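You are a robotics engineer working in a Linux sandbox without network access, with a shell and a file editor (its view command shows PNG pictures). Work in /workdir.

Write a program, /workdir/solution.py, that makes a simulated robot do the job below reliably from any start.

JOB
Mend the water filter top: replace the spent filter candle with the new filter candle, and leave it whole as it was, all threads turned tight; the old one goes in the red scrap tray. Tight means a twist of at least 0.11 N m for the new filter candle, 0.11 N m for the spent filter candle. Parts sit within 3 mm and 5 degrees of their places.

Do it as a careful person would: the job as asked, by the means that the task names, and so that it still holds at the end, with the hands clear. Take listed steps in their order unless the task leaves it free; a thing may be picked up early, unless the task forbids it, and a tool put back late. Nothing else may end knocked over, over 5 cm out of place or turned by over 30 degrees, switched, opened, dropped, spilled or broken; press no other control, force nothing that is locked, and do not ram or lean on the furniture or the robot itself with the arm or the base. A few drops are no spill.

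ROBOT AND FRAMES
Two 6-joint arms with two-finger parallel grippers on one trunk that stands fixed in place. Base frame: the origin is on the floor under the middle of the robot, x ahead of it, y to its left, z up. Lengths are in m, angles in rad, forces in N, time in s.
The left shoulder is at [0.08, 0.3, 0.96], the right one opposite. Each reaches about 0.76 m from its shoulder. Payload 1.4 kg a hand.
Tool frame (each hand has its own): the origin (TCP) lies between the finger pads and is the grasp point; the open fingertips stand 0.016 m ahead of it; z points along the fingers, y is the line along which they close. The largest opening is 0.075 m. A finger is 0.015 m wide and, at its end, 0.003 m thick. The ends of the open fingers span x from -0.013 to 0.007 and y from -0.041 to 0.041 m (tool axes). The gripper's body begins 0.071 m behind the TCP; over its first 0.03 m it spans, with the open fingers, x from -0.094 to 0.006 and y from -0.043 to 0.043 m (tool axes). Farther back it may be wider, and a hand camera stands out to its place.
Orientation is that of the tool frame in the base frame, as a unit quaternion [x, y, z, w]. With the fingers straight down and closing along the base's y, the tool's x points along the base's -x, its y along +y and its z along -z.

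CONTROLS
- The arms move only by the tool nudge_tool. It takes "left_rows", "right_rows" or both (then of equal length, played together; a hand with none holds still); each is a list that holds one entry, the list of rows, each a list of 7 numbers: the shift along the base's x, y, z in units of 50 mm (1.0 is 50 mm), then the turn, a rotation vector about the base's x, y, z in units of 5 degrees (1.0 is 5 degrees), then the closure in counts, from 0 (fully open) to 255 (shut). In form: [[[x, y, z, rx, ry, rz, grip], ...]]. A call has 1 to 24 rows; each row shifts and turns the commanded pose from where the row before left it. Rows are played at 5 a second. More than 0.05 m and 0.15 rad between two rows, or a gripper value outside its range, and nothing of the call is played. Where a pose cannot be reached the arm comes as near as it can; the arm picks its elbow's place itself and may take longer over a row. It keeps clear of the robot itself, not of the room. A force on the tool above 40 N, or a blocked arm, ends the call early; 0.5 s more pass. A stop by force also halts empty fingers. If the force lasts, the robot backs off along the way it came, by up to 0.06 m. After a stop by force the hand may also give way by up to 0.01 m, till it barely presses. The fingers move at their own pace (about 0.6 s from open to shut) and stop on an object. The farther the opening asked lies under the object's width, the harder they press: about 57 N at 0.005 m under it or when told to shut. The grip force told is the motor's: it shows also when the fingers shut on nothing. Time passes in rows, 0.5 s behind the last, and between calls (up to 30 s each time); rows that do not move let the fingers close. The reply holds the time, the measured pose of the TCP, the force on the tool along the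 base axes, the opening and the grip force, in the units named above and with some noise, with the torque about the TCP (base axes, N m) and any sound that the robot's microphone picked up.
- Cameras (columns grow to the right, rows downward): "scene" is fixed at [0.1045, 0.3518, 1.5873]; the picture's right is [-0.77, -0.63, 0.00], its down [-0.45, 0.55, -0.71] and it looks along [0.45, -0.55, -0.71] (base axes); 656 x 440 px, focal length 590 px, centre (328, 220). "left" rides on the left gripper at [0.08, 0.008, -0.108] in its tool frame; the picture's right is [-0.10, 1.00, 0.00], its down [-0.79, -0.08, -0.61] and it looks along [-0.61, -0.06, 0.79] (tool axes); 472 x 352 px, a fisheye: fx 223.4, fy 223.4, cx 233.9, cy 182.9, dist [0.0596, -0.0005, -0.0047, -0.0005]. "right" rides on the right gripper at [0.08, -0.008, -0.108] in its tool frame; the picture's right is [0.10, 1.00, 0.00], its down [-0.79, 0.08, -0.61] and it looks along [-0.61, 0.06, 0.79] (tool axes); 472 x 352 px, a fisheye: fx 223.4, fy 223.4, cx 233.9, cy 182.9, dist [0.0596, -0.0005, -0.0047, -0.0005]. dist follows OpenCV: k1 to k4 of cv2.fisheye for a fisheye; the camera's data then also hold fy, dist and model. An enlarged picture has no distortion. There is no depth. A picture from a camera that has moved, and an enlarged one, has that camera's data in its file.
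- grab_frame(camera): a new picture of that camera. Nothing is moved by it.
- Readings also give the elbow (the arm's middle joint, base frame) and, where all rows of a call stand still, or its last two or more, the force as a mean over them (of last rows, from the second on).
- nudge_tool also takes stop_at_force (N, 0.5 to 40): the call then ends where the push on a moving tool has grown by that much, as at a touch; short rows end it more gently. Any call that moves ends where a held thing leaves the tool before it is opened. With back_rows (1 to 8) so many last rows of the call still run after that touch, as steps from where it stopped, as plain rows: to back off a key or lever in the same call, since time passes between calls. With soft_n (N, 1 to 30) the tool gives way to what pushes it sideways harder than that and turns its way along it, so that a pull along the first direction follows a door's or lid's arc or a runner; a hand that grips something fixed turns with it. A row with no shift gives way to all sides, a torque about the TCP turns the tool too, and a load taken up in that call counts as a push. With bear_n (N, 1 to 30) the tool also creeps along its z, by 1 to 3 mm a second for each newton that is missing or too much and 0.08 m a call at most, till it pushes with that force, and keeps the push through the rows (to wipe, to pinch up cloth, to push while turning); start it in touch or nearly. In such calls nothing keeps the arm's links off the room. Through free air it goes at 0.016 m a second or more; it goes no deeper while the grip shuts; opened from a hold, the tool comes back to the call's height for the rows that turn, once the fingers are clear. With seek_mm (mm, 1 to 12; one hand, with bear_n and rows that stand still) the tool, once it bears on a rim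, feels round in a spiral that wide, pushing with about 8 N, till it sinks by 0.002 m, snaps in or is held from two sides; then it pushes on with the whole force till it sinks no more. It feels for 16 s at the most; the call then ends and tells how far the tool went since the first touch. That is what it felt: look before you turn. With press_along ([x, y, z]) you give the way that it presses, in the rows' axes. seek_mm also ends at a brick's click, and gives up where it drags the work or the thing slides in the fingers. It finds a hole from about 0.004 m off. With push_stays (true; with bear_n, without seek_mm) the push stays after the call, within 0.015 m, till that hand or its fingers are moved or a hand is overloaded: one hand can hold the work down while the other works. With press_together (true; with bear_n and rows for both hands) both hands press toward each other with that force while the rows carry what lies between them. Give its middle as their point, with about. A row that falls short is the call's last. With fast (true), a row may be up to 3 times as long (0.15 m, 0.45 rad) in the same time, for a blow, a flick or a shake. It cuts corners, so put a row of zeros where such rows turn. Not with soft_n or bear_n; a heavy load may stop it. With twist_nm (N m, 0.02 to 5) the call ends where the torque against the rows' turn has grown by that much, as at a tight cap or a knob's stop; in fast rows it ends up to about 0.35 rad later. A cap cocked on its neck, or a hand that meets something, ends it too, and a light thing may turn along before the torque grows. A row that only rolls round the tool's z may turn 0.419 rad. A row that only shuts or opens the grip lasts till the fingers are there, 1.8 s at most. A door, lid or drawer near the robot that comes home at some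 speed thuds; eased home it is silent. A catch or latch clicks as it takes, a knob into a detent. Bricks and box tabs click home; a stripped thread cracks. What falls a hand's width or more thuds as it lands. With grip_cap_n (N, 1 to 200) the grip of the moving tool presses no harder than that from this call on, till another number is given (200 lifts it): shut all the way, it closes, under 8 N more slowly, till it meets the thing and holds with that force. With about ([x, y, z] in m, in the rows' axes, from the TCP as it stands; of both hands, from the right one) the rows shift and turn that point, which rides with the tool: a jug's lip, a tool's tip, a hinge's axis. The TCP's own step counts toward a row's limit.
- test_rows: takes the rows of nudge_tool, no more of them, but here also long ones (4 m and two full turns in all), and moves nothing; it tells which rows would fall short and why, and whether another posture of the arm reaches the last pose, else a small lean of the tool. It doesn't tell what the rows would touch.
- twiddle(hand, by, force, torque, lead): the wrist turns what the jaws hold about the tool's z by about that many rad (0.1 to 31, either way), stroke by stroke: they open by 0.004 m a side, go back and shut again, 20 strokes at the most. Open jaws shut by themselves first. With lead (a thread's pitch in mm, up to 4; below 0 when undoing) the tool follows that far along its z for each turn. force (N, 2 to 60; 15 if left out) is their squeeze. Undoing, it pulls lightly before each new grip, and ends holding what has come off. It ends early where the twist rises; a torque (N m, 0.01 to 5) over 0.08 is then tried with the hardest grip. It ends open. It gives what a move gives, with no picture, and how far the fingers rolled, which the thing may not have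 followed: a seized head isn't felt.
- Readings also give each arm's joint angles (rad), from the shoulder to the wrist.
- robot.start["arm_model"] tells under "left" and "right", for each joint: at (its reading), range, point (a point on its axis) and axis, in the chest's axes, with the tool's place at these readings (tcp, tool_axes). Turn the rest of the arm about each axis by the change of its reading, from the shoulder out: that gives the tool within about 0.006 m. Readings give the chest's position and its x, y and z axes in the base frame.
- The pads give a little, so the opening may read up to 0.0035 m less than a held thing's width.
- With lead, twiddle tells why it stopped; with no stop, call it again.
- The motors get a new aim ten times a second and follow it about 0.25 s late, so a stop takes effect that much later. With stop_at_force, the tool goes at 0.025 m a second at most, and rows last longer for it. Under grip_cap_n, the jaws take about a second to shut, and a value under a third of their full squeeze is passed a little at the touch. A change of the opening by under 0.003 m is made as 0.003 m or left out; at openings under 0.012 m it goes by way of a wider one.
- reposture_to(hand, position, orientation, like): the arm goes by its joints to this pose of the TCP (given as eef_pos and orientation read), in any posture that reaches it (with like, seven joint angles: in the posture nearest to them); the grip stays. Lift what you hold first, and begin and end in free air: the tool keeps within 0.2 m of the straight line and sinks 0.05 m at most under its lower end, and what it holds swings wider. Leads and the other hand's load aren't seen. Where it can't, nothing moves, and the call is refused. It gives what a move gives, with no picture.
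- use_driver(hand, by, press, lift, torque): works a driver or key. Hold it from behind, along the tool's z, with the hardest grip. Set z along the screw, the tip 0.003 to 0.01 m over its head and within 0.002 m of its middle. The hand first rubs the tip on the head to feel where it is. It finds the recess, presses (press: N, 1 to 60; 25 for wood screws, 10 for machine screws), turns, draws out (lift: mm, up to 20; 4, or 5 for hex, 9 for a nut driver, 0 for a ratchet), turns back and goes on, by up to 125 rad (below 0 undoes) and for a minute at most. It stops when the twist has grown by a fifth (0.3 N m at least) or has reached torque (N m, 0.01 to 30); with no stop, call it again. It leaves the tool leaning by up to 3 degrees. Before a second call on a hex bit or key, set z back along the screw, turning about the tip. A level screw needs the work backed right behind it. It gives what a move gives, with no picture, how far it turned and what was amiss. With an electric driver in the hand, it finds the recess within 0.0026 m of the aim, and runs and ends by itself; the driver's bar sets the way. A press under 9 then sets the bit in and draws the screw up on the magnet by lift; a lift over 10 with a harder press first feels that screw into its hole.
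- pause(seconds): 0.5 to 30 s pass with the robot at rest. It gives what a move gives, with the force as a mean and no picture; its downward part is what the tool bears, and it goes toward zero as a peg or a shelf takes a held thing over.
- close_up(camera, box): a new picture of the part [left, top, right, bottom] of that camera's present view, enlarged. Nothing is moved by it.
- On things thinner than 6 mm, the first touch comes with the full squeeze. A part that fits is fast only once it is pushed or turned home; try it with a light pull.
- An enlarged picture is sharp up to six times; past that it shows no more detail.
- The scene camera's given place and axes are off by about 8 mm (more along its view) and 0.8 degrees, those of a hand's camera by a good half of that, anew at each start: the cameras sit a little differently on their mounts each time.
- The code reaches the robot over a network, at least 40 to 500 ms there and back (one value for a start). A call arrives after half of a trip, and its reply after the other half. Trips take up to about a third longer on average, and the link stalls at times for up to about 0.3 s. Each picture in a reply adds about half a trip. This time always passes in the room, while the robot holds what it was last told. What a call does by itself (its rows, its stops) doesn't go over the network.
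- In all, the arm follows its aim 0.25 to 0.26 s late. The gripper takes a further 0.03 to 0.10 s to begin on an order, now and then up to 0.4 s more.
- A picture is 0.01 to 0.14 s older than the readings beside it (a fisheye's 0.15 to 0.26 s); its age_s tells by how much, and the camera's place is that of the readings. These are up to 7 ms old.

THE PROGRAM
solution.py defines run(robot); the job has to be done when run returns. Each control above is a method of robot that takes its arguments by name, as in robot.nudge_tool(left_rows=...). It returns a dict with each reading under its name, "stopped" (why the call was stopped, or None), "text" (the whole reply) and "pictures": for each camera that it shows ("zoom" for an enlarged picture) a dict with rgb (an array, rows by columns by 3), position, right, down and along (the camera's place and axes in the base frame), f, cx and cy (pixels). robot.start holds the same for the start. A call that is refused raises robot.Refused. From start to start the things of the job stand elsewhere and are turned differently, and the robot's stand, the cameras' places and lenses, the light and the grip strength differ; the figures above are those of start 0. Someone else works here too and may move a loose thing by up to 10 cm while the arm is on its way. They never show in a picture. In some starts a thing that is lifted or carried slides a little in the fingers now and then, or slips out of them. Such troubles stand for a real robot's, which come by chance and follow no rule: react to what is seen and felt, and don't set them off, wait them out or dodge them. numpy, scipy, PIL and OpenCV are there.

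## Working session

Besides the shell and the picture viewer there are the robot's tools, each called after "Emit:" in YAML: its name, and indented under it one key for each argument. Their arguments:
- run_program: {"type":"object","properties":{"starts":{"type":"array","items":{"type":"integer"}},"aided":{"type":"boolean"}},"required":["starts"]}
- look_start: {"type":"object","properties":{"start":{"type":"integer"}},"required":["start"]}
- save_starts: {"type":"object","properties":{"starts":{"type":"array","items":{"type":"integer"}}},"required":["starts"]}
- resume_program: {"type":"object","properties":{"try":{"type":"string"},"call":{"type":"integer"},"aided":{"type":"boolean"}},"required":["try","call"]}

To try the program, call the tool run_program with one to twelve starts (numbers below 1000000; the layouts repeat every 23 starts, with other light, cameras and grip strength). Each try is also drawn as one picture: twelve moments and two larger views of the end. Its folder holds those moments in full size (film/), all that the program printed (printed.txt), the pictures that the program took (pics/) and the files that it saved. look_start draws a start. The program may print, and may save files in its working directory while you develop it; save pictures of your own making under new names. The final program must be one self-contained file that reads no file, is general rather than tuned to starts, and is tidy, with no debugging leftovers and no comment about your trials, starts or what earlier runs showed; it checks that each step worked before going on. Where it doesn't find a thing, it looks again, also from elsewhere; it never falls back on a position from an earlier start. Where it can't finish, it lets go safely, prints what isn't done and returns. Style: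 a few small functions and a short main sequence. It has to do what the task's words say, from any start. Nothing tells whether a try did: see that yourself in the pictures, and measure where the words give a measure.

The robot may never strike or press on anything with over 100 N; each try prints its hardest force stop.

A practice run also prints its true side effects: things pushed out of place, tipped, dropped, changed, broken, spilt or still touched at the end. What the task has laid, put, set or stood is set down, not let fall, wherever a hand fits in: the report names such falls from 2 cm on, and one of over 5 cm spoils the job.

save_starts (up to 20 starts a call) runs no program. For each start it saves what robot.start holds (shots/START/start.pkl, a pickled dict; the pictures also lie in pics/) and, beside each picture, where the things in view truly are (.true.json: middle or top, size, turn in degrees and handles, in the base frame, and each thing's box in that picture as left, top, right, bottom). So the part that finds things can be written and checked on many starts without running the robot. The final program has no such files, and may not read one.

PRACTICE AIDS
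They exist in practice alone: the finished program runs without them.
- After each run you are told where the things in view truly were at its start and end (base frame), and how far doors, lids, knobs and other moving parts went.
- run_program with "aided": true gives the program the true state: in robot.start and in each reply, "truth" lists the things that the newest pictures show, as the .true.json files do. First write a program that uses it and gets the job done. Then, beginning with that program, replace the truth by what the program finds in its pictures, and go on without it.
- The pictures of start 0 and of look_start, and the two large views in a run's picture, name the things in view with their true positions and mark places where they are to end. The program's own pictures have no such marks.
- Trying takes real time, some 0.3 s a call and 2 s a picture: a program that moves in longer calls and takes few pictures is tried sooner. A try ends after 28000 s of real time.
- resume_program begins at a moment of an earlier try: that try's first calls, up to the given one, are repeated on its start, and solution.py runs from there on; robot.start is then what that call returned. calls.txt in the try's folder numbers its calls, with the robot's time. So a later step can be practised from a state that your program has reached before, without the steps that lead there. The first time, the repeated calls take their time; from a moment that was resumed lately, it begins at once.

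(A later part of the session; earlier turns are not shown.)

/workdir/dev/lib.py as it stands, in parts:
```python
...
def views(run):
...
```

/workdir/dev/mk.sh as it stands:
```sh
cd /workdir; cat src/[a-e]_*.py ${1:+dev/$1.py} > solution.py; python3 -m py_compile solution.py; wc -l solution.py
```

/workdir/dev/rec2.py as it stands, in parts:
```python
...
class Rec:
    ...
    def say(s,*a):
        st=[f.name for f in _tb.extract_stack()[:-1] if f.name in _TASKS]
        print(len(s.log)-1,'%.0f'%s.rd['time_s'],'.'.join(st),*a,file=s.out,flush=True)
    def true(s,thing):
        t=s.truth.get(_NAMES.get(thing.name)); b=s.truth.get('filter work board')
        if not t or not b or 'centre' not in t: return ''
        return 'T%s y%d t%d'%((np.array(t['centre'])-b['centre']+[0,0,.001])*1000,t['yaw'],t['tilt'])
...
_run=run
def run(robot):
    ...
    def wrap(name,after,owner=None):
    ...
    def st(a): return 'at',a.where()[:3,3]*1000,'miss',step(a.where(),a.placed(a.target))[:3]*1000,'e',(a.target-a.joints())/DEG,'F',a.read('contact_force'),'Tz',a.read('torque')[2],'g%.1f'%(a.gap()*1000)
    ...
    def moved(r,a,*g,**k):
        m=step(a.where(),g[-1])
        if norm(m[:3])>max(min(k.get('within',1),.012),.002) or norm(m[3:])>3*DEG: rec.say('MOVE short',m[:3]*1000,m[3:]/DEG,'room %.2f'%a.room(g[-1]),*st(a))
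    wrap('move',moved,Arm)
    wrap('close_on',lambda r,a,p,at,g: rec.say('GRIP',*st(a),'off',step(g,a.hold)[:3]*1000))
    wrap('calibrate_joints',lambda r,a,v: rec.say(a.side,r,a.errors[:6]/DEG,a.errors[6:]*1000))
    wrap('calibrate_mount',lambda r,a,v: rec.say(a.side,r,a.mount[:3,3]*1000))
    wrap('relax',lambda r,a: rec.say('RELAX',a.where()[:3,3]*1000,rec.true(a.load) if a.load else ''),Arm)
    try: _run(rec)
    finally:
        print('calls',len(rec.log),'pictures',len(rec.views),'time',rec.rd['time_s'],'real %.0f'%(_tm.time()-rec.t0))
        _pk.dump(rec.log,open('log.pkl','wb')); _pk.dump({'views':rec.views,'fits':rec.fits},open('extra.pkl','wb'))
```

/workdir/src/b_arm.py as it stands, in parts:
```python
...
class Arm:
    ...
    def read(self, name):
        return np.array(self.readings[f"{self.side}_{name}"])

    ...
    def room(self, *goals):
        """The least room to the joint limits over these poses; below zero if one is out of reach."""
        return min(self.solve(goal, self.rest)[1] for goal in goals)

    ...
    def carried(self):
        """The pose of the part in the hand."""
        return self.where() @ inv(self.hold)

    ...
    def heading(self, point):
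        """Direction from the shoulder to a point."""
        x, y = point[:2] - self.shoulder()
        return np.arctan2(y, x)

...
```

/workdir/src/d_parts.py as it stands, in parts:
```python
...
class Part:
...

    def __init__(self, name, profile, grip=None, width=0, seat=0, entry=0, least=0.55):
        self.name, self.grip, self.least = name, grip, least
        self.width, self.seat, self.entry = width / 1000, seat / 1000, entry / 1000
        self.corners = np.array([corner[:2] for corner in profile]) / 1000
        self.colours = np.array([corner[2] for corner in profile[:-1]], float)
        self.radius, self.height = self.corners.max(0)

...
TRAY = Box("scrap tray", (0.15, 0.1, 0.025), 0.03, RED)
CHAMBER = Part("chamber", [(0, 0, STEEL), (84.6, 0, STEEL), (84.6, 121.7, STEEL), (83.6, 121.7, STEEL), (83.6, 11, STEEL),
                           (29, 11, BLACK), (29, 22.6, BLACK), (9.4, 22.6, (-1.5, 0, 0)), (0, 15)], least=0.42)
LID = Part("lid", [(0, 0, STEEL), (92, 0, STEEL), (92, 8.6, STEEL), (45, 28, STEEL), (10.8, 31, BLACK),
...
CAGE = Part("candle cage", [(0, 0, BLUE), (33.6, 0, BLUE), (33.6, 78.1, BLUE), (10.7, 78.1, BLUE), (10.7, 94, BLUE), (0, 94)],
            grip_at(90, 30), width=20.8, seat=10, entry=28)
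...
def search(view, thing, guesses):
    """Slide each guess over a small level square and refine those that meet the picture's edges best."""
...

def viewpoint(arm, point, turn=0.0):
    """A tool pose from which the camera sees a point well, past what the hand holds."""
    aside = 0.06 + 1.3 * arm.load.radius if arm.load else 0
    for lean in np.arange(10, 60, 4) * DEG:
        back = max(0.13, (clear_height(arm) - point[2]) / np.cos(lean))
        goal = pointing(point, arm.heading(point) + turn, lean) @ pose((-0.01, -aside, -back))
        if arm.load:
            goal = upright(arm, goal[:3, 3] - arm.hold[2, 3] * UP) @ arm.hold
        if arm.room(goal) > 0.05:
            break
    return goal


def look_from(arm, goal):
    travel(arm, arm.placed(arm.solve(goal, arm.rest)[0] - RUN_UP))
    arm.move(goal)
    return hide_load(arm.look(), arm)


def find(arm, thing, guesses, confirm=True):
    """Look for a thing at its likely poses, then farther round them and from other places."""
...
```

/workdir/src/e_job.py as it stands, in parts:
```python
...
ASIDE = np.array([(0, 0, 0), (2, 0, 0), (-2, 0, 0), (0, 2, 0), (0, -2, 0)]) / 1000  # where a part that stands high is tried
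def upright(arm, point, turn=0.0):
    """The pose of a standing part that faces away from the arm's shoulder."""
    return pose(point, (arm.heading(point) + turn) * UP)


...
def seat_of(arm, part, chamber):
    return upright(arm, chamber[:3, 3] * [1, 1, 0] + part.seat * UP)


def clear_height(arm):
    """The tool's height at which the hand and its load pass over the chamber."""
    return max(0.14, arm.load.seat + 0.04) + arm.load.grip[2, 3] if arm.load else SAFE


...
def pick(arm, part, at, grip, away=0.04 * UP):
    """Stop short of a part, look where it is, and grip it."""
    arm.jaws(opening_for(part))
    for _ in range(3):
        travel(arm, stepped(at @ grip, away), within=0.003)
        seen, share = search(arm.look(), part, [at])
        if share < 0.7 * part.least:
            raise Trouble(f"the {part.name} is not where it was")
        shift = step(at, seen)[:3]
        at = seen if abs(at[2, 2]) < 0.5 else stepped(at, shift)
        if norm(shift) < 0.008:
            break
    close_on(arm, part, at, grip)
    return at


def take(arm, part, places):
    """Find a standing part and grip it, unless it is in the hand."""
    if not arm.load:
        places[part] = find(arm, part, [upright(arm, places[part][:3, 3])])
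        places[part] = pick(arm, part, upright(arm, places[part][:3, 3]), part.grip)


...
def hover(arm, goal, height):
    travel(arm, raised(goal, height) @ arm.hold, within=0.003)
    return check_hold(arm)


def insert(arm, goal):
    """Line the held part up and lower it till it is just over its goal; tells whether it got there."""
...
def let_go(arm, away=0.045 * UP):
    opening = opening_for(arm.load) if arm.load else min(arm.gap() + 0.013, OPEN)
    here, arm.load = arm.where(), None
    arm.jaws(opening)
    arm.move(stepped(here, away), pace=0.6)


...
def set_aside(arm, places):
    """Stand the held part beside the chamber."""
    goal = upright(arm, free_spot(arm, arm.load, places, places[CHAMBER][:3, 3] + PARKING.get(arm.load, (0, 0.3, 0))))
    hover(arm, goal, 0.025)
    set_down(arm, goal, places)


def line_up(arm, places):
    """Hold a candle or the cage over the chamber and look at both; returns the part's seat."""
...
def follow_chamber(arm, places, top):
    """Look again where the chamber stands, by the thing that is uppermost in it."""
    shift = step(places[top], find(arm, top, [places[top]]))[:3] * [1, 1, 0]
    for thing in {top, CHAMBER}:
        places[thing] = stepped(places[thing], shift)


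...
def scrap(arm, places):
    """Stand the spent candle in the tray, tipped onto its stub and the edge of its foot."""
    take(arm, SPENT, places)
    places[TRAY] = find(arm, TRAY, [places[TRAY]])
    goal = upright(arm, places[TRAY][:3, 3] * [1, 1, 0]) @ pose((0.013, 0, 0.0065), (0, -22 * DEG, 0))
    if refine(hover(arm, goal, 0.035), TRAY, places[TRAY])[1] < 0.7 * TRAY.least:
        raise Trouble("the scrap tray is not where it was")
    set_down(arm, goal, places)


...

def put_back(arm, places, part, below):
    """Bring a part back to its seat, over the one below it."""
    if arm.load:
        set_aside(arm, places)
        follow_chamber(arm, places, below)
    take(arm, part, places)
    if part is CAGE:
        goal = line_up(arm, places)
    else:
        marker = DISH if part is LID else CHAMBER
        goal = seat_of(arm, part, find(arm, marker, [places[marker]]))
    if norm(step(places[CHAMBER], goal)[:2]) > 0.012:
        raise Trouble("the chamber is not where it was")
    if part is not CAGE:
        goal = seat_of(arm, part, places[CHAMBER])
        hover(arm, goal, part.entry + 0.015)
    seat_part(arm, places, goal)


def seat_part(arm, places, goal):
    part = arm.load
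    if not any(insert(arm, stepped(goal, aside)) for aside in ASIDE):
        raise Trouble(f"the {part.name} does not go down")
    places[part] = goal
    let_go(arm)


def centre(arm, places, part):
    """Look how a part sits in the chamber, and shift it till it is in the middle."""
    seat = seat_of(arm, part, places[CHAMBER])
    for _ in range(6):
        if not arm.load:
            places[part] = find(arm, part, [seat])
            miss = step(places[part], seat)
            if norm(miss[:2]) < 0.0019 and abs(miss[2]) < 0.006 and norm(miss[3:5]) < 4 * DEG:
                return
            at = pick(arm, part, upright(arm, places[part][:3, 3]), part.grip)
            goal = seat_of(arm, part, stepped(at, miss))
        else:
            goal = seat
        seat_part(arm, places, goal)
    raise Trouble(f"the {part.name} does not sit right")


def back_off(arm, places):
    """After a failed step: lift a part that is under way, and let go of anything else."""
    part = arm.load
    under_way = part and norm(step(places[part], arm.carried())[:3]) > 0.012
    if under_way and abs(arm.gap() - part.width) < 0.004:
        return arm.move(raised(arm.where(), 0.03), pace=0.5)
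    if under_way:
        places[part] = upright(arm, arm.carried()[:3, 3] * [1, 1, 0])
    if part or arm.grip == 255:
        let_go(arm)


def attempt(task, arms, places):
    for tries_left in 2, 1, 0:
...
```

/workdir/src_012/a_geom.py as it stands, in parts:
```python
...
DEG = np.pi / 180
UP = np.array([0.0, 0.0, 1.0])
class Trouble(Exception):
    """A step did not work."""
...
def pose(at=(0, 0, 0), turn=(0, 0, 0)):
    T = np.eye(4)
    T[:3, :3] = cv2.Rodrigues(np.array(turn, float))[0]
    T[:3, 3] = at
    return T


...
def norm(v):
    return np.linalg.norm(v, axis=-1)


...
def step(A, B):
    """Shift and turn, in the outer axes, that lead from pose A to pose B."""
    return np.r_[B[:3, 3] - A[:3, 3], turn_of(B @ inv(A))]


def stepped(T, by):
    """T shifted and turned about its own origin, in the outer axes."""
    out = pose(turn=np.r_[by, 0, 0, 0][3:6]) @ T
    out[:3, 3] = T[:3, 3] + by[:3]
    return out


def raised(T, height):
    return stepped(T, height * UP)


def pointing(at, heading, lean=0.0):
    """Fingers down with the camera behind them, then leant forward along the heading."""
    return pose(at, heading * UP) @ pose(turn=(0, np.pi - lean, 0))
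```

View /workdir/tmp/a.png

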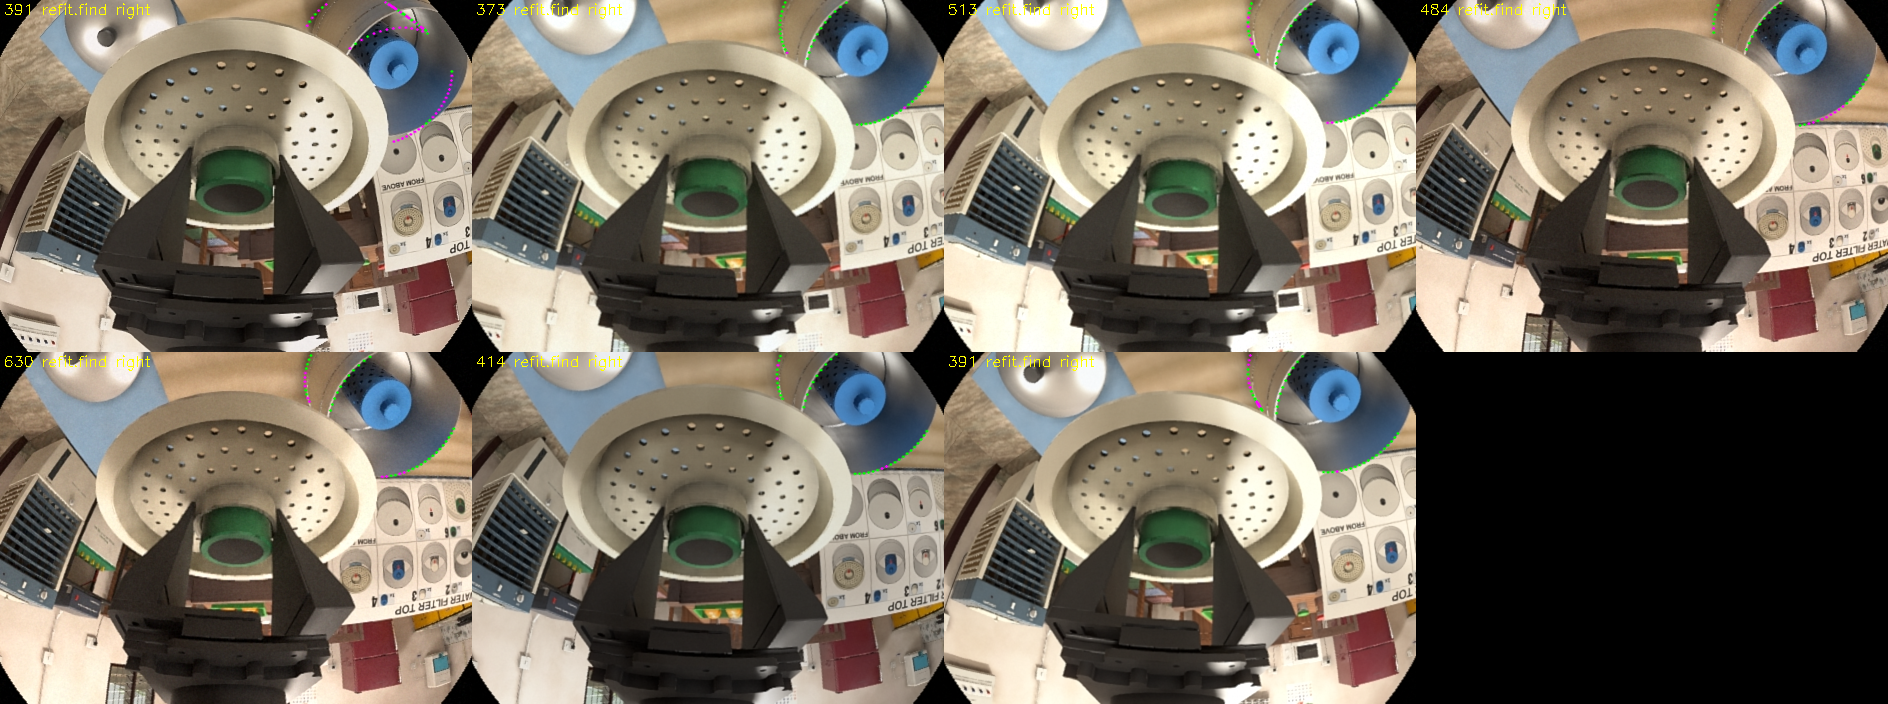

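```bash
cd /workdir; cat > tmp/rim.py <<'E'
exec(open('/workdir/dev/lib.py').read())
np.set_printoptions(precision=1)
for s in (26,27,28,30,32,33,34):
    run=f'/workdir/runs/012_start{s}'; V=views(run); F=pickle.load(open(run+'/extra.pkl','rb'))['fits']
    L=pickle.load(open(run+'/log.pkl','rb')); B=[t for t in L[0][2]['truth'] if t['name']=='filter work board'][0]['centre']
    for i,n,T,sh,g,us,tr in F:
        tag=V[i].tag
        if n=='chamber' and 'refit.find' in tag:
            v=V[i]; v.usable=np.unpackbits(us)[:v.usable.size].reshape(v.usable.shape); c=(np.array(tr['centre'])-B)*[1,1,0]+[0,0,.01]; out=[]
            for P in CAGE,:
                A,s_=search(v,P,[pose(c+[.004,.004,0])]); out.append('%.2f %s'%(s_,(A[:3,3]-c)*1000))
                out.append('wrong '+' '.join('%.2f'%search(v,P,[pose(c+d)])[1] for d in([.07,0,0],[0,.07,0],[-.07,0,0],[0,-.07,0])))
            print(s,tag,*out,sep=' | ')
E
python3 tmp/rim.py | sed -E 's/ +/ /g; s/\[ /[/g; s/ \]/]/g'; grep -h "find SEE" runs/012_start*/dev.txt | grep -v new | awk '{print $5,($6=="t"||$6=="c")?$7:$6}' | sort | uniq -c | awk '{a[$2]=a[$2]" "$3"x"$1} END{for(k in a) print k,a[k]}'
```

```text
26 | 391 refit.find right | 0.76 [7. 7.2 -1.8] | wrong 0.23 0.20 0.25 0.30
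28 | 373 refit.find right | 0.78 [6. 5.7 0.2] | wrong 0.28 0.25 0.26 0.33
28 | 513 refit.find right | 0.72 [6.2 4.6 0.4] | wrong 0.24 0.29 0.23 0.29
32 | 484 refit.find right | 0.74 [4.4 6.6 -0.2] | wrong 0.22 0.35 0.33 0.32
32 | 630 refit.find right | 0.79 [5.4 7.3 -0.7] | wrong 0.22 0.39 0.40 0.27
33 | 414 refit.find right | 0.78 [4.6 6.5 -0.1] | wrong 0.25 0.25 0.33 0.31
34 | 391 refit.find right | 0.81 [7.3 4.7 -0.3] | wrong 0.18 0.19 0.25 0.31
straine  0.74x1 0.76x1 0.78x2 0.80x1 0.81x3 0.82x6 0.83x7 0.84x8 0.85x5 0.86x11 0.87x10 0.88x3
scrap  0.13x2 0.15x1 0.17x1 0.18x1 0.19x1 0.26x1 0.28x2 0.29x1 0.30x1 0.32x1 0.33x1 0.34x2 0.35x1 0.36x1 0.37x1 0.38x1 0.40x1 0.42x1 0.44x1 0.45x2 0.47x4 0.48x1 0.49x1 0.51x3 0.79x1 0.81x3 0.84x1 0.85x3 0.86x2 0.87x1 0.88x2 0.90x2 0.91x4 0.92x3 0.93x4 0.94x1 0.95x2 0.97x1
spent  0.22x1 0.23x1 0.24x1 0.25x1 0.27x1 0.28x3 0.30x2 0.34x1 0.35x2 0.37x1 0.38x1 0.41x1 0.43x2 0.46x1 0.47x3 0.48x2 0.50x4 0.51x3 0.52x2 0.58x1 0.60x1 0.76x1 0.77x1 0.78x1 0.80x1 0.81x2 0.82x3 0.84x1 0.87x1
lid  0.23x2 0.26x2 0.29x1 0.32x1 0.35x1 0.43x4 0.46x1 0.49x2 0.50x1 0.52x1 0.53x3 0.55x2 0.56x1 0.57x1 0.61x1 0.65x1 0.81x1 0.83x2 0.84x3 0.85x1 0.86x3 0.87x3 0.88x6 0.89x13 0.90x5 0.91x11 0.92x9 0.93x5 0.94x4 0.95x2
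candle  0.25x1 0.26x1 0.31x1 0.32x1 0.44x1 0.45x1 0.46x1 0.48x1 0.81x1 0.86x2 0.88x2 0.89x4 0.90x7 0.92x2 0.93x2 0.96x1 0.97x1
chamber  0.46x1 0.48x1 0.50x1 0.51x1 0.52x1 0.53x1 0.54x2 0.55x1 0.57x3 0.58x1 0.59x2 0.60x1 0.62x1 0.64x1 0.65x1 0.67x1 0.68x1 0.69x1 0.71x2 0.72x1 0.77x1 0.78x1 0.79x1
```

```bash
cd /workdir; python3 - <<'E'
def sub(f,a,b):
    s=open(f).read(); assert s.count(a)==1,(f,a); open(f,'w').write(s.replace(a,b))
f='src/d_parts.py'
s=open(f).read(); i=s.index('def viewpoint'); j=s.index('def look_from')
open(f,'w').write(s[:i]+'''def viewpoint(arm, point, turn=0.0):
    """A tool pose from which the camera sees a point well, past what the hand holds."""
    facing, level = arm.heading(point) + turn, clear_height(arm)
    for lean in np.arange(10, 60, 4) * DEG:
        if arm.load:
            foot = (-0.35 * lean, -0.06 - 1.4 * arm.load.radius, level - arm.hold[2, 3] - point[2])
            goal = pose(point, facing * UP) @ pose(foot) @ arm.hold
        else:
            goal = pointing(point, facing, lean) @ pose((-0.01, 0, -max(0.13, (level - point[2]) / np.cos(lean))))
        if arm.room(goal) > 0.05:
            break
    return goal


'''+s[j:])
sub(f,"entry=0, least=0.55)","entry=0, least=0.65)")
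sub(f,"least=0.42)","least=0.45)")
f='src/e_job.py'
s=open(f).read().replace("0.7 * part.least","0.6 * part.least"); open(f,'w').write(s)
i=s.index('def put_back'); j=s.index('def back_off')
open(f,'w').write(s[:i]+'''def seat_part(arm, places, goal):
    part = arm.load
    if not any(insert(arm, stepped(goal, aside)) for aside in ASIDE):
        raise Trouble(f"the {part.name} does not go down")
    places[part] = goal
    let_go(arm)


def put_back(arm, places, part, below):
    """Bring a part back to its seat, over the one below it."""
    if arm.load:
        set_aside(arm, places)
        follow_chamber(arm, places, below)
    take(arm, part, places)
    seen = line_up(arm, places) if part is CAGE else find(arm, below, [places[below]])
    if norm(step(places[CHAMBER], seen)[:2]) > 0.015:
        raise Trouble("the chamber is not where it was")
    goal = seen if part is CAGE else seat_of(arm, part, places[CHAMBER])
    if part is not CAGE:
        hover(arm, goal, part.entry + 0.015)
    seat_part(arm, places, goal)


def centre(arm, places, part):
    """Look how a part sits in the chamber, and shift it till it is in the middle."""
    goal = seat = seat_of(arm, part, places[CHAMBER])
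    for leeway in np.linspace(0.0017, 0.0027, 6):
        if not arm.load:
            places[part] = find(arm, part, [seat])
            miss = step(places[part], seat)
            if norm(miss[:2]) < leeway and abs(miss[2]) < 0.006 and norm(miss[3:5]) < 4 * DEG:
                return
            goal = seat_of(arm, part, stepped(pick(arm, part, upright(arm, places[part][:3, 3]), part.grip), miss))
        seat_part(arm, places, goal)
    raise Trouble(f"the {part.name} does not sit right")


'''+s[j:])
sub(f,"""    goal = upright(arm, places[TRAY][:3, 3] * [1, 1, 0]) @ pose((0.013, 0, 0.0065), (0, -22 * DEG, 0))
""","""    for way in -1, 1:
        goal = upright(arm, places[TRAY][:3, 3] * [1, 1, 0]) @ pose((0.013 * way, 0, 0.0065), (0, -22 * DEG * way, 0))
        if arm.room(raised(goal, 0.15) @ arm.hold, goal @ arm.hold) > 0.1:
            break
""")
E
for i in 0 1 3 7 8 10; do (timeout 550 python3 dev/mock.py $i > tmp/m$i.txt 2>&1 &) ; done; sleep 75; cat tmp/m{0,1,3,7,8,10}.txt; sed -n '/^def wrap\|_TASKS=/p' dev/rec2.py
```

```text
== 0 time 576 calls 280 pics 60 {'new c': [-3.0, -199.0, 21.0], 'lid': [-3.0, -199.0, 119.0], 'strai': [-3.0, -199.0, 106.0], 'candl': [-3.0, -199.0, 12.0], 'spent': [-3.0, -8.0, 6.0]}
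{'calibrate': 41, 'survey': 13, 'lift_out': 66, 'unscrew': 117, 'scrap': 14, 'start_thread': 90, 'tighten': 132, 'check_candle': 5, 'put_back': 70, 'centre': 24, 'withdraw': 4}
== 1 time 582 calls 280 pics 60 {'new c': [-3.0, -200.0, 21.0], 'lid': [-3.0, -200.0, 119.0], 'strai': [-3.0, -200.0, 107.0], 'candl': [-3.0, -200.0, 12.0], 'spent': [29.0, 84.0, 5.0]}
== 3 time 547 calls 266 pics 57 {'new c': [-3.0, -199.0, 21.0], 'lid': [-3.0, -199.0, 119.0], 'strai': [-3.0, -199.0, 106.0], 'candl': [-3.0, -199.0, 12.0], 'spent': [-33.0, 82.0, 6.0]}
== 7 time 550 calls 264 pics 56 {'new c': [-3.0, -200.0, 21.0], 'lid': [-3.0, -200.0, 119.0], 'strai': [-3.0, -200.0, 106.0], 'candl': [-3.0, -200.0, 12.0], 'spent': [44.0, 57.0, 6.0]}
    scrap.set_down hit candle cage 0.003
    scrap.set_down.let_go hit candle cage 0.003
== 8 time 573 calls 277 pics 59 {'new c': [-3.0, -199.0, 21.0], 'lid': [-3.0, -199.0, 119.0], 'strai': [-3.0, -199.0, 106.0], 'candl': [-3.0, -199.0, 12.0], 'spent': [8.0, -8.0, 6.0]}
== 10 time 582 calls 282 pics 61 {'new c': [-3.0, -200.0, 21.0], 'lid': [-3.0, -200.0, 119.0], 'strai': [-3.0, -200.0, 107.0], 'candl': [-3.0, -200.0, 12.0], 'spent': [61.0, 138.0, 6.0]}
    scrap.find unseen scrap tray 0.519
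_TASKS=[k for k,v in list(globals().items()) if callable(v) and getattr(v,'__module__','')==__name__ and k not in('attempt','run','search','refine','fit','Rec')]
```

```bash
cd /workdir; python3 - <<'E'
def sub(f,a,b):
    s=open(f).read(); assert s.count(a)==1,(f,a); open(f,'w').write(s.replace(a,b))
f='src/e_job.py'
sub(f,"""    for way in -1, 1:
        goal = upright(arm, places[TRAY][:3, 3] * [1, 1, 0]) @ pose((0.013 * way, 0, 0.0065), (0, -22 * DEG * way, 0))
        if arm.room(raised(goal, 0.15) @ arm.hold, goal @ arm.hold) > 0.1:
            break
""","""    goal = upright(arm, places[TRAY][:3, 3] * [1, 1, 0]) @ pose((0, -0.013, 0.0065), (-22 * DEG, 0, 0))
""")
f='dev/rec2.py'
sub(f,"not in('attempt','run',","not in('attempt','run','look_from',")
sub(f,"    try: _run(rec)","""    wrap('comes_off',lambda r,a,x: rec.say('OFF',r,*st(a),rec.true(CHAMBER)))
    wrap('insert',lambda r,a,g: rec.say('INS',r,a.carried()[:3,3]*1000,'goal',g[:3,3]*1000,rec.true(a.load),rec.true(CHAMBER),'F',a.read('contact_force')))
    wrap('back_off',lambda r,a,p: rec.say('BACK',a.side,_sys.exc_info()[1]))
    try: _run(rec)""")
E
for i in 0 1 2 4 6 7 10; do (timeout 550 python3 dev/mock.py $i > tmp/m$i.txt 2>&1 &) ; done; sleep 85; cat tmp/m{0,1,2,4,6,7,10}.txt | cut -c1-100;  bash dev/mk.sh rec2; rm -rf src_015; cp -r src src_015
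```

```text
== 0 time 576 calls 280 pics 60 {'new c': [-3.0, -199.0, 21.0], 'lid': [-3.0, -199.0, 119.0], 'strai
{'calibrate': 41, 'survey': 13, 'lift_out': 66, 'unscrew': 117, 'scrap': 14, 'start_thread': 90, 'ti
== 1 time 590 calls 286 pics 60 {'new c': [-3.0, -200.0, 21.0], 'lid': [-3.0, -200.0, 119.0], 'strai
== 2 time 585 calls 282 pics 61 {'new c': [-3.0, -200.0, 21.0], 'lid': [-3.0, -200.0, 119.0], 'strai
== 4 time 539 calls 262 pics 55 {'new c': [-3.0, -199.0, 21.0], 'lid': [-3.0, -199.0, 119.0], 'strai
== 6 time 547 calls 266 pics 57 {'new c': [-3.0, -199.0, 21.0], 'lid': [-3.0, -199.0, 119.0], 'strai
== 7 time 550 calls 264 pics 56 {'new c': [-3.0, -200.0, 21.0], 'lid': [-3.0, -200.0, 119.0], 'strai
== 10 time 583 calls 278 pics 59 {'new c': [1.0, -200.0, 21.0], 'lid': [1.0, -200.0, 119.0], 'strai'
    scrap.find unseen scrap tray 0.519
    scrap.set_down.let_go hit spent candle 0.004
1123 solution.py
```

Emit:
run_program:
  starts: [46,47,48,49,50,51,52,53,54,55,56,57]
  aided: true

```text
start 46: the program ran to its end; ended at 857 s after 584 calls; force stops 0; side effects: none; picture: runs/015_start46/film.png
truly, at the start (base frame, m): chamber lid middle [0.547, -0.31, 0.889], turned -90.0 degrees; new filter candle middle [0.505, 0.145, 0.774], turned 13.0 degrees; red scrap tray top [0.532, -0.123, 0.751], turned 66.0 degrees
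truly, at the end (base frame, m): candle cage middle [0.54, -0.31, 0.804], turned -92.0 degrees; strainer dish middle [0.426, -0.455, 0.757], turned -114.0 degrees; carbon cartridge middle [0.426, -0.455, 0.766], turned -113.0 degrees; chamber lid middle [0.405, -0.654, 0.76], turned -134.0 degrees; new filter candle middle [0.541, -0.309, 0.795], turned 90.0 degrees; spent filter candle middle [0.531, -0.119, 0.785], turned -76.0 degrees; red scrap tray top [0.532, -0.123, 0.751], turned 66.0 degrees; filter chamber middle [0.541, -0.309, 0.808], turned -107.0 degrees; scrap tray middle [0.532, -0.123, 0.762], turned -24.0 degrees; filter work board middle [0.547, -0.11, 0.748], turned -90.0 degrees
the candle cage is not to be found
the candle cage is not to be found
the candle cage is not to be found
Stopped: the candle cage is not to be found. Not done: put back the dish; centre the dish; put back the lid; centre the lid
calls 585 pictures 88 time 857.2 real 2089

start 47: the program ran to its end; ended at 1290 s after 747 calls; force stops 0; side effects: none; picture: runs/015_start47/film.png
truly, at the start (base frame, m): chamber lid middle [0.497, -0.21, 0.889], turned -90.0 degrees; new filter candle middle [0.478, 0.26, 0.774], turned 141.0 degrees; red scrap tray top [0.516, 0.066, 0.751], turned 14.0 degrees; filter chamber middle [0.497, -0.21, 0.808], turned -90.0 degrees; filter work board middle [0.497, -0.01, 0.748], turned -90.0 degrees; scrap tray middle [0.516, 0.066, 0.762], turned -76.0 degrees
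truly, at the end (base frame, m): candle cage middle [0.494, -0.209, 0.804], turned -94.0 degrees; strainer dish middle [0.492, -0.209, 0.862], turned -91.0 degrees; carbon cartridge middle [0.492, -0.209, 0.871], turned -91.0 degrees; chamber lid middle [0.495, -0.21, 0.889], turned -89.0 degrees; new filter candle middle [0.493, -0.209, 0.795], turned 118.0 degrees; spent filter candle middle [0.516, 0.068, 0.785], turned -60.0 degrees; red scrap tray top [0.517, 0.066, 0.751], turned 14.0 degrees; filter chamber middle [0.493, -0.209, 0.808], turned -102.0 degrees; scrap tray middle [0.517, 0.066, 0.762], turned -76.0 degrees
the new candle is not to be found
the candle cage is not to be found
calls 748 pictures 104 time 1289.7 real 2937

start 48: the program ran to its end; ended at 301 s after 203 calls; force stops 0; side effects: none; picture: runs/015_start48/film.png
truly, at the start (base frame, m): chamber lid middle [0.497, -0.21, 0.889], turned -90.0 degrees; new filter candle middle [0.46, 0.299, 0.774], turned 96.0 degrees; red scrap tray top [0.426, 0.114, 0.751], turned 137.0 degrees; filter chamber middle [0.497, -0.21, 0.808], turned -90.0 degrees; scrap tray middle [0.426, 0.114, 0.762], turned 47.0 degrees; filter work board middle [0.497, -0.01, 0.748], turned -90.0 degrees
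truly, at the end (base frame, m): candle cage middle [0.358, -0.203, 0.794], turned -84.0 degrees; strainer dish middle [0.387, -0.361, 0.757], turned -113.0 degrees; carbon cartridge middle [0.387, -0.361, 0.766], turned -113.0 degrees; chamber lid middle [0.359, -0.56, 0.76], turned -143.0 degrees; new filter candle middle [0.46, 0.299, 0.774], turned 96.0 degrees; spent filter candle middle [0.511, 0.026, 0.782], turned -64.0 degrees; red scrap tray top [0.426, 0.114, 0.751], turned 137.0 degrees; filter chamber middle [0.498, -0.209, 0.808], turned -89.0 degrees; scrap tray middle [0.426, 0.114, 0.762], turned 47.0 degrees
a pose is out of reach
a pose is out of reach
a pose is out of reach
Stopped: a pose is out of reach. Not done: put it in the scrap tray; set up the left arm; fit the new candle; screw it tight; check it; put back the cage; centre the cage; put back the dish; centre the dish; put back the lid; centre the lid
calls 204 pictures 28 time 300.5 real 715

start 49: the program ran to its end; ended at 1266 s after 768 calls; force stops 0; side effects: none; picture: runs/015_start49/film.png
truly, at the start (base frame, m): chamber lid middle [0.547, -0.36, 0.889], turned -90.0 degrees; new filter candle middle [0.507, 0.055, 0.774], turned -102.0 degrees; red scrap tray top [0.502, -0.084, 0.751], turned -89.0 degrees; filter chamber middle [0.547, -0.36, 0.808], turned -90.0 degrees; filter work board middle [0.547, -0.16, 0.748], turned -90.0 degrees; scrap tray middle [0.502, -0.084, 0.762], turned -179.0 degrees; washing basket middle [0.62, 0.455, 0.78], turned 0.0 degrees; green school t-shirt middle [0.623, 0.461, 0.769], its own corners (two of the hem, then the upper outer ends) [[0.636, 0.428, 0.745], [0.64, 0.454, 0.74], [0.708, 0.519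, 0.74], [0.521, 0.434, 0.74]], the middle of its top edge [0.605, 0.505, 0.741], 22% lying open
truly, at the end (base frame, m): candle cage middle [0.542, -0.357, 0.804], turned -80.0 degrees; strainer dish middle [0.423, -0.506, 0.757], turned -112.0 degrees; carbon cartridge middle [0.423, -0.506, 0.766], turned -112.0 degrees; chamber lid middle [0.401, -0.705, 0.76], turned -132.0 degrees; new filter candle middle [0.542, -0.358, 0.795], turned 97.0 degrees; spent filter candle middle [0.502, -0.077, 0.785], turned -57.0 degrees; red scrap tray top [0.502, -0.084, 0.751], turned -89.0 degrees; filter chamber middle [0.542, -0.358, 0.808], turned -97.0 degrees; scrap tray middle [0.502, -0.084, 0.762], turned -179.0 degrees; filter work board middle [0.547, -0.16, 0.748], turned -90.0 degrees; green school t-shirt middle [0.623, 0.461, 0.769], its own corners (two of the hem, then the upper outer ends) [[0.636, 0.428, 0.745], [0.64, 0.454, 0.74], [0.708, 0.519, 0.74], [0.521, 0.434, 0.74]], the middle of its top edge [0.605, 0.505, 0.741], 22% lying open; washing basket middle [0.62, 0.455, 0.78], turned 0.0 degrees
the candle cage does not sit right
the candle cage does not sit right
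the candle cage does not sit right
Stopped: the candle cage does not sit right. Not done: centre the cage; put back the dish; centre the dish; put back the lid; centre the lid
calls 769 pictures 90 time 1265.7 real 2979

start 50: the program ran to its end; ended at 568 s after 402 calls; force stops 0; side effects: none; picture: runs/015_start50/film.png
truly, at the start (base frame, m): chamber lid middle [0.547, -0.36, 0.889], turned -90.0 degrees; new filter candle middle [0.525, 0.168, 0.774], turned -118.0 degrees; red scrap tray top [0.547, -0.108, 0.751], turned 97.0 degrees; filter chamber middle [0.547, -0.36, 0.808], turned -90.0 degrees; filter work board middle [0.547, -0.16, 0.748], turned -90.0 degrees; scrap tray middle [0.547, -0.108, 0.762], turned 7.0 degrees; washing basket middle [0.62, 0.455, 0.78], turned 0.0 degrees; green school t-shirt middle [0.623, 0.461, 0.769], its own corners (two of the hem, then the upper outer ends) [[0.636, 0.428, 0.745], [0.64, 0.454, 0.74], [0.708, 0.519, 0.74], [0.521, 0.434, 0.74]], the middle of its top edge [0.605, 0.505, 0.741], 22% lying open
truly, at the end (base frame, m): candle cage middle [0.406, -0.355, 0.794], turned -93.0 degrees; strainer dish middle [0.423, -0.502, 0.757], turned -112.0 degrees; carbon cartridge middle [0.423, -0.503, 0.766], turned -112.0 degrees; chamber lid middle [0.403, -0.703, 0.76], turned -132.0 degrees; new filter candle middle [0.548, -0.359, 0.795], turned 106.0 degrees; spent filter candle middle [0.547, -0.104, 0.785], turned -57.0 degrees; red scrap tray top [0.548, -0.108, 0.751], turned 97.0 degrees; filter chamber middle [0.548, -0.359, 0.808], turned -92.0 degrees; filter work board middle [0.547, -0.16, 0.748], turned -90.0 degrees; scrap tray middle [0.548,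 -0.108, 0.762], turned 7.0 degrees; washing basket middle [0.62, 0.455, 0.78], turned 0.0 degrees; green school t-shirt middle [0.623, 0.461, 0.769], its own corners (two of the hem, then the upper outer ends) [[0.636, 0.428, 0.745], [0.64, 0.454, 0.74], [0.708, 0.519, 0.74], [0.521, 0.434, 0.74]], the middle of its top edge [0.605, 0.505, 0.741], 22% lying open
the new candle is not to be found
the new candle is not to be found
the new candle is not to be found
the new candle is not to be found
Stopped: the new candle is not to be found. Not done: check it; put back the cage; centre the cage; put back the dish; centre the dish; put back the lid; centre the lid
calls 403 pictures 63 time 568.4 real 1326

start 51: the program ran to its end; ended at 772 s after 587 calls; force stops 0; side effects: none; picture: runs/015_start51/film.png
truly, at the start (base frame, m): chamber lid middle [0.497, -0.31, 0.889], turned -90.0 degrees; new filter candle middle [0.484, 0.198, 0.774], turned -46.0 degrees; red scrap tray top [0.41, 0.018, 0.751], turned 10.0 degrees; scrap tray middle [0.41, 0.018, 0.762], turned -80.0 degrees; washing basket middle [0.57, 0.505, 0.78], turned 0.0 degrees; green school t-shirt middle [0.573, 0.511, 0.769], its own corners (two of the hem, then the upper outer ends) [[0.586, 0.478, 0.745], [0.59, 0.504, 0.74], [0.658, 0.569, 0.74], [0.471, 0.484, 0.74]], the middle of its top edge [0.555, 0.555, 0.741], 22% lying open
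truly, at the end (base frame, m): candle cage middle [0.495, -0.308, 0.804], turned -96.0 degrees; strainer dish middle [0.382, -0.455, 0.757], turned -115.0 degrees; carbon cartridge middle [0.381, -0.456, 0.766], turned -115.0 degrees; chamber lid middle [0.351, -0.654, 0.76], turned -139.0 degrees; new filter candle middle [0.494, -0.308, 0.795], turned 107.0 degrees; spent filter candle middle [0.414, 0.029, 0.785], turned -43.0 degrees; red scrap tray top [0.41, 0.018, 0.751], turned 9.0 degrees; filter chamber middle [0.494, -0.308, 0.808], turned -101.0 degrees; filter work board middle [0.497, -0.11, 0.748], turned -90.0 degrees; scrap tray middle [0.41, 0.018, 0.762], turned -81.0 degrees; washing basket middle [0.57, 0.505, 0.78], turned 0.0 degrees; green school t-shirt middle [0.573, 0.511, 0.769], its own corners (two of the hem, then the upper outer ends) [[0.586, 0.478, 0.745], [0.59, 0.504, 0.74], [0.658, 0.569, 0.74], [0.471, 0.484, 0.74]], the middle of its top edge [0.555, 0.555, 0.741], 22% lying open
the candle cage is not to be found
the candle cage is not to be found
the candle cage is not to be found
Stopped: the candle cage is not to be found. Not done: put back the dish; centre the dish; put back the lid; centre the lid
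calls 588 pictures 87 time 772.2 real 1920

start 52: the program ran to its end; ended at 1213 s after 714 calls; force stops 0; side effects: none; picture: runs/015_start52/film.png
truly, at the start (base frame, m): chamber lid middle [0.547, -0.36, 0.889], turned -90.0 degrees; new filter candle middle [0.498, 0.117, 0.774], turned -151.0 degrees; red scrap tray top [0.596, -0.148, 0.751], turned -74.0 degrees; filter chamber middle [0.547, -0.36, 0.808], turned -90.0 degrees; filter work board middle [0.547, -0.16, 0.748], turned -90.0 degrees; washing basket middle [0.62, 0.455, 0.78], turned 0.0 degrees; green school t-shirt middle [0.623, 0.461, 0.769], its own corners (two of the hem, then the upper outer ends) [[0.636, 0.428, 0.745], [0.64, 0.454, 0.74], [0.708, 0.519, 0.74], [0.521, 0.434, 0.74]], the middle of its top edge [0.605, 0.505, 0.741], 22% lying open
truly, at the end (base frame, m): candle cage middle [0.545, -0.357, 0.804], turned -87.0 degrees; strainer dish middle [0.435, -0.503, 0.757], turned -111.0 degrees; carbon cartridge middle [0.434, -0.503, 0.766], turned -112.0 degrees; chamber lid middle [0.402, -0.702, 0.76], turned -133.0 degrees; new filter candle middle [0.546, -0.356, 0.795], turned 84.0 degrees; spent filter candle middle [0.598, -0.14, 0.785], turned -61.0 degrees; red scrap tray top [0.596, -0.148, 0.751], turned -74.0 degrees; filter chamber middle [0.546, -0.356, 0.808], turned -97.0 degrees; filter work board middle [0.547, -0.16, 0.748], turned -90.0 degrees; scrap tray middle [0.596, -0.148, 0.762], turned -164.0 degrees; washing basket middle [0.62, 0.455, 0.78], turned 0.0 degrees; green school t-shirt middle [0.623, 0.461, 0.769], its own corners (two of the hem, then the upper outer ends) [[0.636, 0.428, 0.745], [0.64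, 0.454, 0.74], [0.708, 0.519, 0.74], [0.521, 0.434, 0.74]], the middle of its top edge [0.605, 0.505, 0.741], 22% lying open
the new candle is not to be found
the candle cage does not sit right
the candle cage is not to be found
the candle cage is not to be found
the candle cage is not to be found
Stopped: the candle cage is not to be found. Not done: put back the dish; centre the dish; put back the lid; centre the lid
calls 715 pictures 109 time 1212.7 real 2786

start 53: the program ran to its end; ended at 1074 s after 676 calls; force stops 1, the hardest at 40 N; side effects: none; picture: runs/015_start53/film.png
truly, at the start (base frame, m): chamber lid middle [0.397, -0.26, 0.889], turned -90.0 degrees; new filter candle middle [0.408, 0.266, 0.774], turned -18.0 degrees; red scrap tray top [0.431, -0.011, 0.751], turned -139.0 degrees; filter chamber middle [0.397, -0.26, 0.808], turned -90.0 degrees; filter work board middle [0.397, -0.06, 0.748], turned -90.0 degrees; scrap tray middle [0.431, -0.011, 0.762], turned 131.0 degrees; washing basket middle [0.47, 0.555, 0.78], turned 0.0 degrees; green school t-shirt middle [0.473, 0.561, 0.769], its own corners (two of the hem, then the upper outer ends) [[0.486, 0.528, 0.745], [0.49, 0.554, 0.74], [0.558, 0.619, 0.74], [0.371, 0.534, 0.74]], the middle of its top edge [0.455, 0.605, 0.741], 22% lying open
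truly, at the end (base frame, m): candle cage middle [0.394, -0.26, 0.804], turned -93.0 degrees; chamber lid middle [0.394, -0.261, 0.889], turned -91.0 degrees; new filter candle middle [0.393, -0.26, 0.795], turned -47.0 degrees; spent filter candle middle [0.433, -0.002, 0.785], turned -62.0 degrees; red scrap tray top [0.433, -0.01, 0.751], turned -139.0 degrees; filter chamber middle [0.393, -0.26, 0.808], turned -95.0 degrees; filter work board middle [0.397, -0.06, 0.748], turned -90.0 degrees; washing basket middle [0.47, 0.555, 0.78], turned 0.0 degrees; green school t-shirt middle [0.473, 0.561, 0.769], its own corners (two of the hem, then the upper outer ends) [[0.486, 0.528, 0.745], [0.49, 0.554, 0.74], [0.558, 0.619, 0.74], [0.371, 0.534, 0.74]], the middle of its top edge [0.455, 0.605, 0.741], 22% lying open; scrap tray middle [0.433, -0.01, 0.762], turned 131.0 degrees
the candle cage is not to be found
the candle cage is not to be found
a pose is out of reach
stopped in row 4 (right hand): the force on the tool passed its limit at 40 N (the readings are from after the stop); the commanded pose is now the measured one
calls 677 pictures 96 time 1073.6 real 2491

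start 54: the program ran to its end; ended at 911 s after 590 calls; force stops 0; side effects: none; picture: runs/015_start54/film.png
truly, at the start (base frame, m): chamber lid middle [0.497, -0.36, 0.889], turned -90.0 degrees; new filter candle middle [0.502, 0.064, 0.774], turned 17.0 degrees; red scrap tray top [0.493, -0.172, 0.751], turned -68.0 degrees; green school t-shirt middle [0.573, 0.461, 0.769], its own corners (two of the hem, then the upper outer ends) [[0.586, 0.428, 0.745], [0.59, 0.454, 0.74], [0.658, 0.519, 0.74], [0.471, 0.434, 0.74]], the middle of its top edge [0.555, 0.505, 0.741], 22% lying open; washing basket middle [0.57, 0.455, 0.78], turned 0.0 degrees
truly, at the end (base frame, m): candle cage middle [0.489, -0.357, 0.804], turned -86.0 degrees; strainer dish middle [0.372, -0.504, 0.757], turned -108.0 degrees; carbon cartridge middle [0.373, -0.503, 0.766], turned -108.0 degrees; chamber lid middle [0.348, -0.702, 0.76], turned -137.0 degrees; new filter candle middle [0.488, -0.358, 0.795], turned 86.0 degrees; spent filter candle middle [0.492, -0.168, 0.785], turned -61.0 degrees; red scrap tray top [0.493, -0.172, 0.751], turned -68.0 degrees; filter chamber middle [0.488, -0.358, 0.808], turned -93.0 degrees; scrap tray middle [0.493, -0.172, 0.762], turned -158.0 degrees; filter work board middle [0.497, -0.16, 0.748], turned -90.0 degrees; green school t-shirt middle [0.573, 0.461, 0.769], its own corners (two of the hem, then the upper outer ends) [[0.586, 0.428, 0.745], [0.59, 0.454, 0.74], [0.658, 0.519, 0.74], [0.471, 0.434, 0.74]], the middle of its top edge [0.555, 0.505, 0.741], 22% lying open; washing basket middle [0.57, 0.455, 0.78], turned 0.0 degrees
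the candle cage is not to be found
the candle cage is not to be found
the candle cage is not to be found
Stopped: the candle cage is not to be found. Not done: put back the dish; centre the dish; put back the lid; centre the lid
calls 591 pictures 88 time 911.3 real 2077

start 55: the program ran to its end; ended at 1089 s after 661 calls; force stops 0; side effects: none; picture: runs/015_start55/film.png
truly, at the start (base frame, m): chamber lid middle [0.547, -0.31, 0.889], turned -90.0 degrees; new filter candle middle [0.545, 0.16, 0.774], turned 94.0 degrees; red scrap tray top [0.477, 0.004, 0.751], turned -131.0 degrees; filter chamber middle [0.547, -0.31, 0.808], turned -90.0 degrees; filter work board middle [0.547, -0.11, 0.748], turned -90.0 degrees; scrap tray middle [0.477, 0.004, 0.762], turned 139.0 degrees
truly, at the end (base frame, m): candle cage middle [0.542, -0.306, 0.804], turned -88.0 degrees; strainer dish middle [0.423, -0.453, 0.757], turned -117.0 degrees; carbon cartridge middle [0.423, -0.452, 0.766], turned -117.0 degrees; chamber lid middle [0.403, -0.65, 0.76], turned -135.0 degrees; new filter candle middle [0.543, -0.306, 0.795], turned 107.0 degrees; spent filter candle middle [0.479, 0.014, 0.785], turned -49.0 degrees; red scrap tray top [0.477, 0.004, 0.751], turned -131.0 degrees; filter chamber middle [0.543, -0.306, 0.808], turned -97.0 degrees; filter work board middle [0.547, -0.11, 0.748], turned -90.0 degrees; scrap tray middle [0.477, 0.004, 0.762], turned 139.0 degrees
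the new candle is not to be found
the candle cage is not to be found
the candle cage is not to be found
the candle cage is not to be found
Stopped: the candle cage is not to be found. Not done: put back the dish; centre the dish; put back the lid; centre the lid
calls 662 pictures 99 time 1088.8 real 2431

start 56: the program ran to its end; ended at 683 s after 497 calls; force stops 0; side effects: none; picture: runs/015_start56/film.png
truly, at the start (base frame, m): chamber lid middle [0.497, -0.26, 0.889], turned -90.0 degrees; new filter candle middle [0.497, 0.183, 0.774], turned 13.0 degrees; red scrap tray top [0.421, 0.029, 0.751], turned 159.0 degrees; filter chamber middle [0.497, -0.26, 0.808], turned -90.0 degrees; scrap tray middle [0.421, 0.029, 0.762], turned 69.0 degrees; filter work board middle [0.497, -0.06, 0.748], turned -90.0 degrees
truly, at the end (base frame, m): candle cage middle [0.493, -0.261, 0.804], turned -90.0 degrees; strainer dish middle [0.378, -0.411, 0.757], turned -117.0 degrees; carbon cartridge middle [0.378, -0.41, 0.766], turned -117.0 degrees; chamber lid middle [0.357, -0.607, 0.76], turned -141.0 degrees; new filter candle middle [0.493, -0.261, 0.795], turned 107.0 degrees; spent filter candle middle [0.42, 0.036, 0.785], turned -53.0 degrees; red scrap tray top [0.421, 0.029, 0.751], turned 159.0 degrees; filter chamber middle [0.493, -0.261, 0.808], turned -96.0 degrees; scrap tray middle [0.421, 0.029, 0.762], turned 69.0 degrees; filter work board middle [0.497, -0.06, 0.748], turned -90.0 degrees; washing basket middle [0.57, 0.555, 0.78], turned 0.0 degrees; green school t-shirt middle [0.573, 0.561, 0.769], its own corners (two of the hem, then the upper outer ends) [[0.586, 0.528, 0.745], [0.59, 0.554,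 0.74], [0.658, 0.619, 0.74], [0.471, 0.534, 0.74]], the middle of its top edge [0.555, 0.605, 0.741], 22% lying open
the candle cage is not to be found
the candle cage is not to be found
the candle cage is not to be found
Stopped: the candle cage is not to be found. Not done: put back the dish; centre the dish; put back the lid; centre the lid
calls 498 pictures 78 time 682.9 real 1632

start 57: the program ran to its end; ended at 600 s after 431 calls; force stops 0; side effects: none; picture: runs/015_start57/film.png
truly, at the start (base frame, m): chamber lid middle [0.447, -0.31, 0.889], turned -90.0 degrees; new filter candle middle [0.429, 0.233, 0.774], turned 8.0 degrees; red scrap tray top [0.417, 0.002, 0.751], turned -36.0 degrees; filter chamber middle [0.447, -0.31, 0.808], turned -90.0 degrees; green school t-shirt middle [0.523, 0.511, 0.769], its own corners (two of the hem, then the upper outer ends) [[0.536, 0.478, 0.745], [0.54, 0.504, 0.74], [0.608, 0.569, 0.74], [0.421, 0.484, 0.74]], the middle of its top edge [0.505, 0.555, 0.741], 22% lying open; washing basket middle [0.52, 0.505, 0.78], turned 0.0 degrees; scrap tray middle [0.417, 0.002, 0.762], turned -126.0 degrees; filter work board middle [0.447, -0.11, 0.748], turned -90.0 degrees
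truly, at the end (base frame, m): candle cage middle [0.328, -0.245, 0.794], turned -78.0 degrees; strainer dish middle [0.325, -0.451, 0.757], turned -120.0 degrees; carbon cartridge middle [0.325, -0.452, 0.766], turned -120.0 degrees; chamber lid middle [0.3, -0.654, 0.76], turned -144.0 degrees; new filter candle middle [0.445, -0.308, 0.795], turned 152.0 degrees; spent filter candle middle [0.418, 0.015, 0.785], turned -43.0 degrees; red scrap tray top [0.417, 0.002, 0.751], turned -36.0 degrees; filter chamber middle [0.445, -0.308, 0.808], turned -97.0 degrees; filter work board middle [0.447, -0.11, 0.748], turned -90.0 degrees; green school t-shirt middle [0.523, 0.511, 0.769], its own corners (two of the hem, then the upper outer ends) [[0.536, 0.478, 0.745], [0.54, 0.504, 0.74], [0.608, 0.569, 0.74], [0.421, 0.484, 0.74]], the middle of its top edge [0.505, 0.555, 0.741], 22% lying open; washing basket middle [0.52, 0.505, 0.78], turned 0.0 degrees; scrap tray middle [0.417, 0.002, 0.762], turned -126.0 degrees
the scrap tray is not where it was
the scrap tray is not where it was
the new candle is not to be found
the new candle is not to be found
the new candle is not to be found
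Stopped: the new candle is not to be found. Not done: check it; put back the cage; centre the cage; put back the dish; centre the dish; put back the lid; centre the lid
calls 432 pictures 64 time 599.9 real 1423
```

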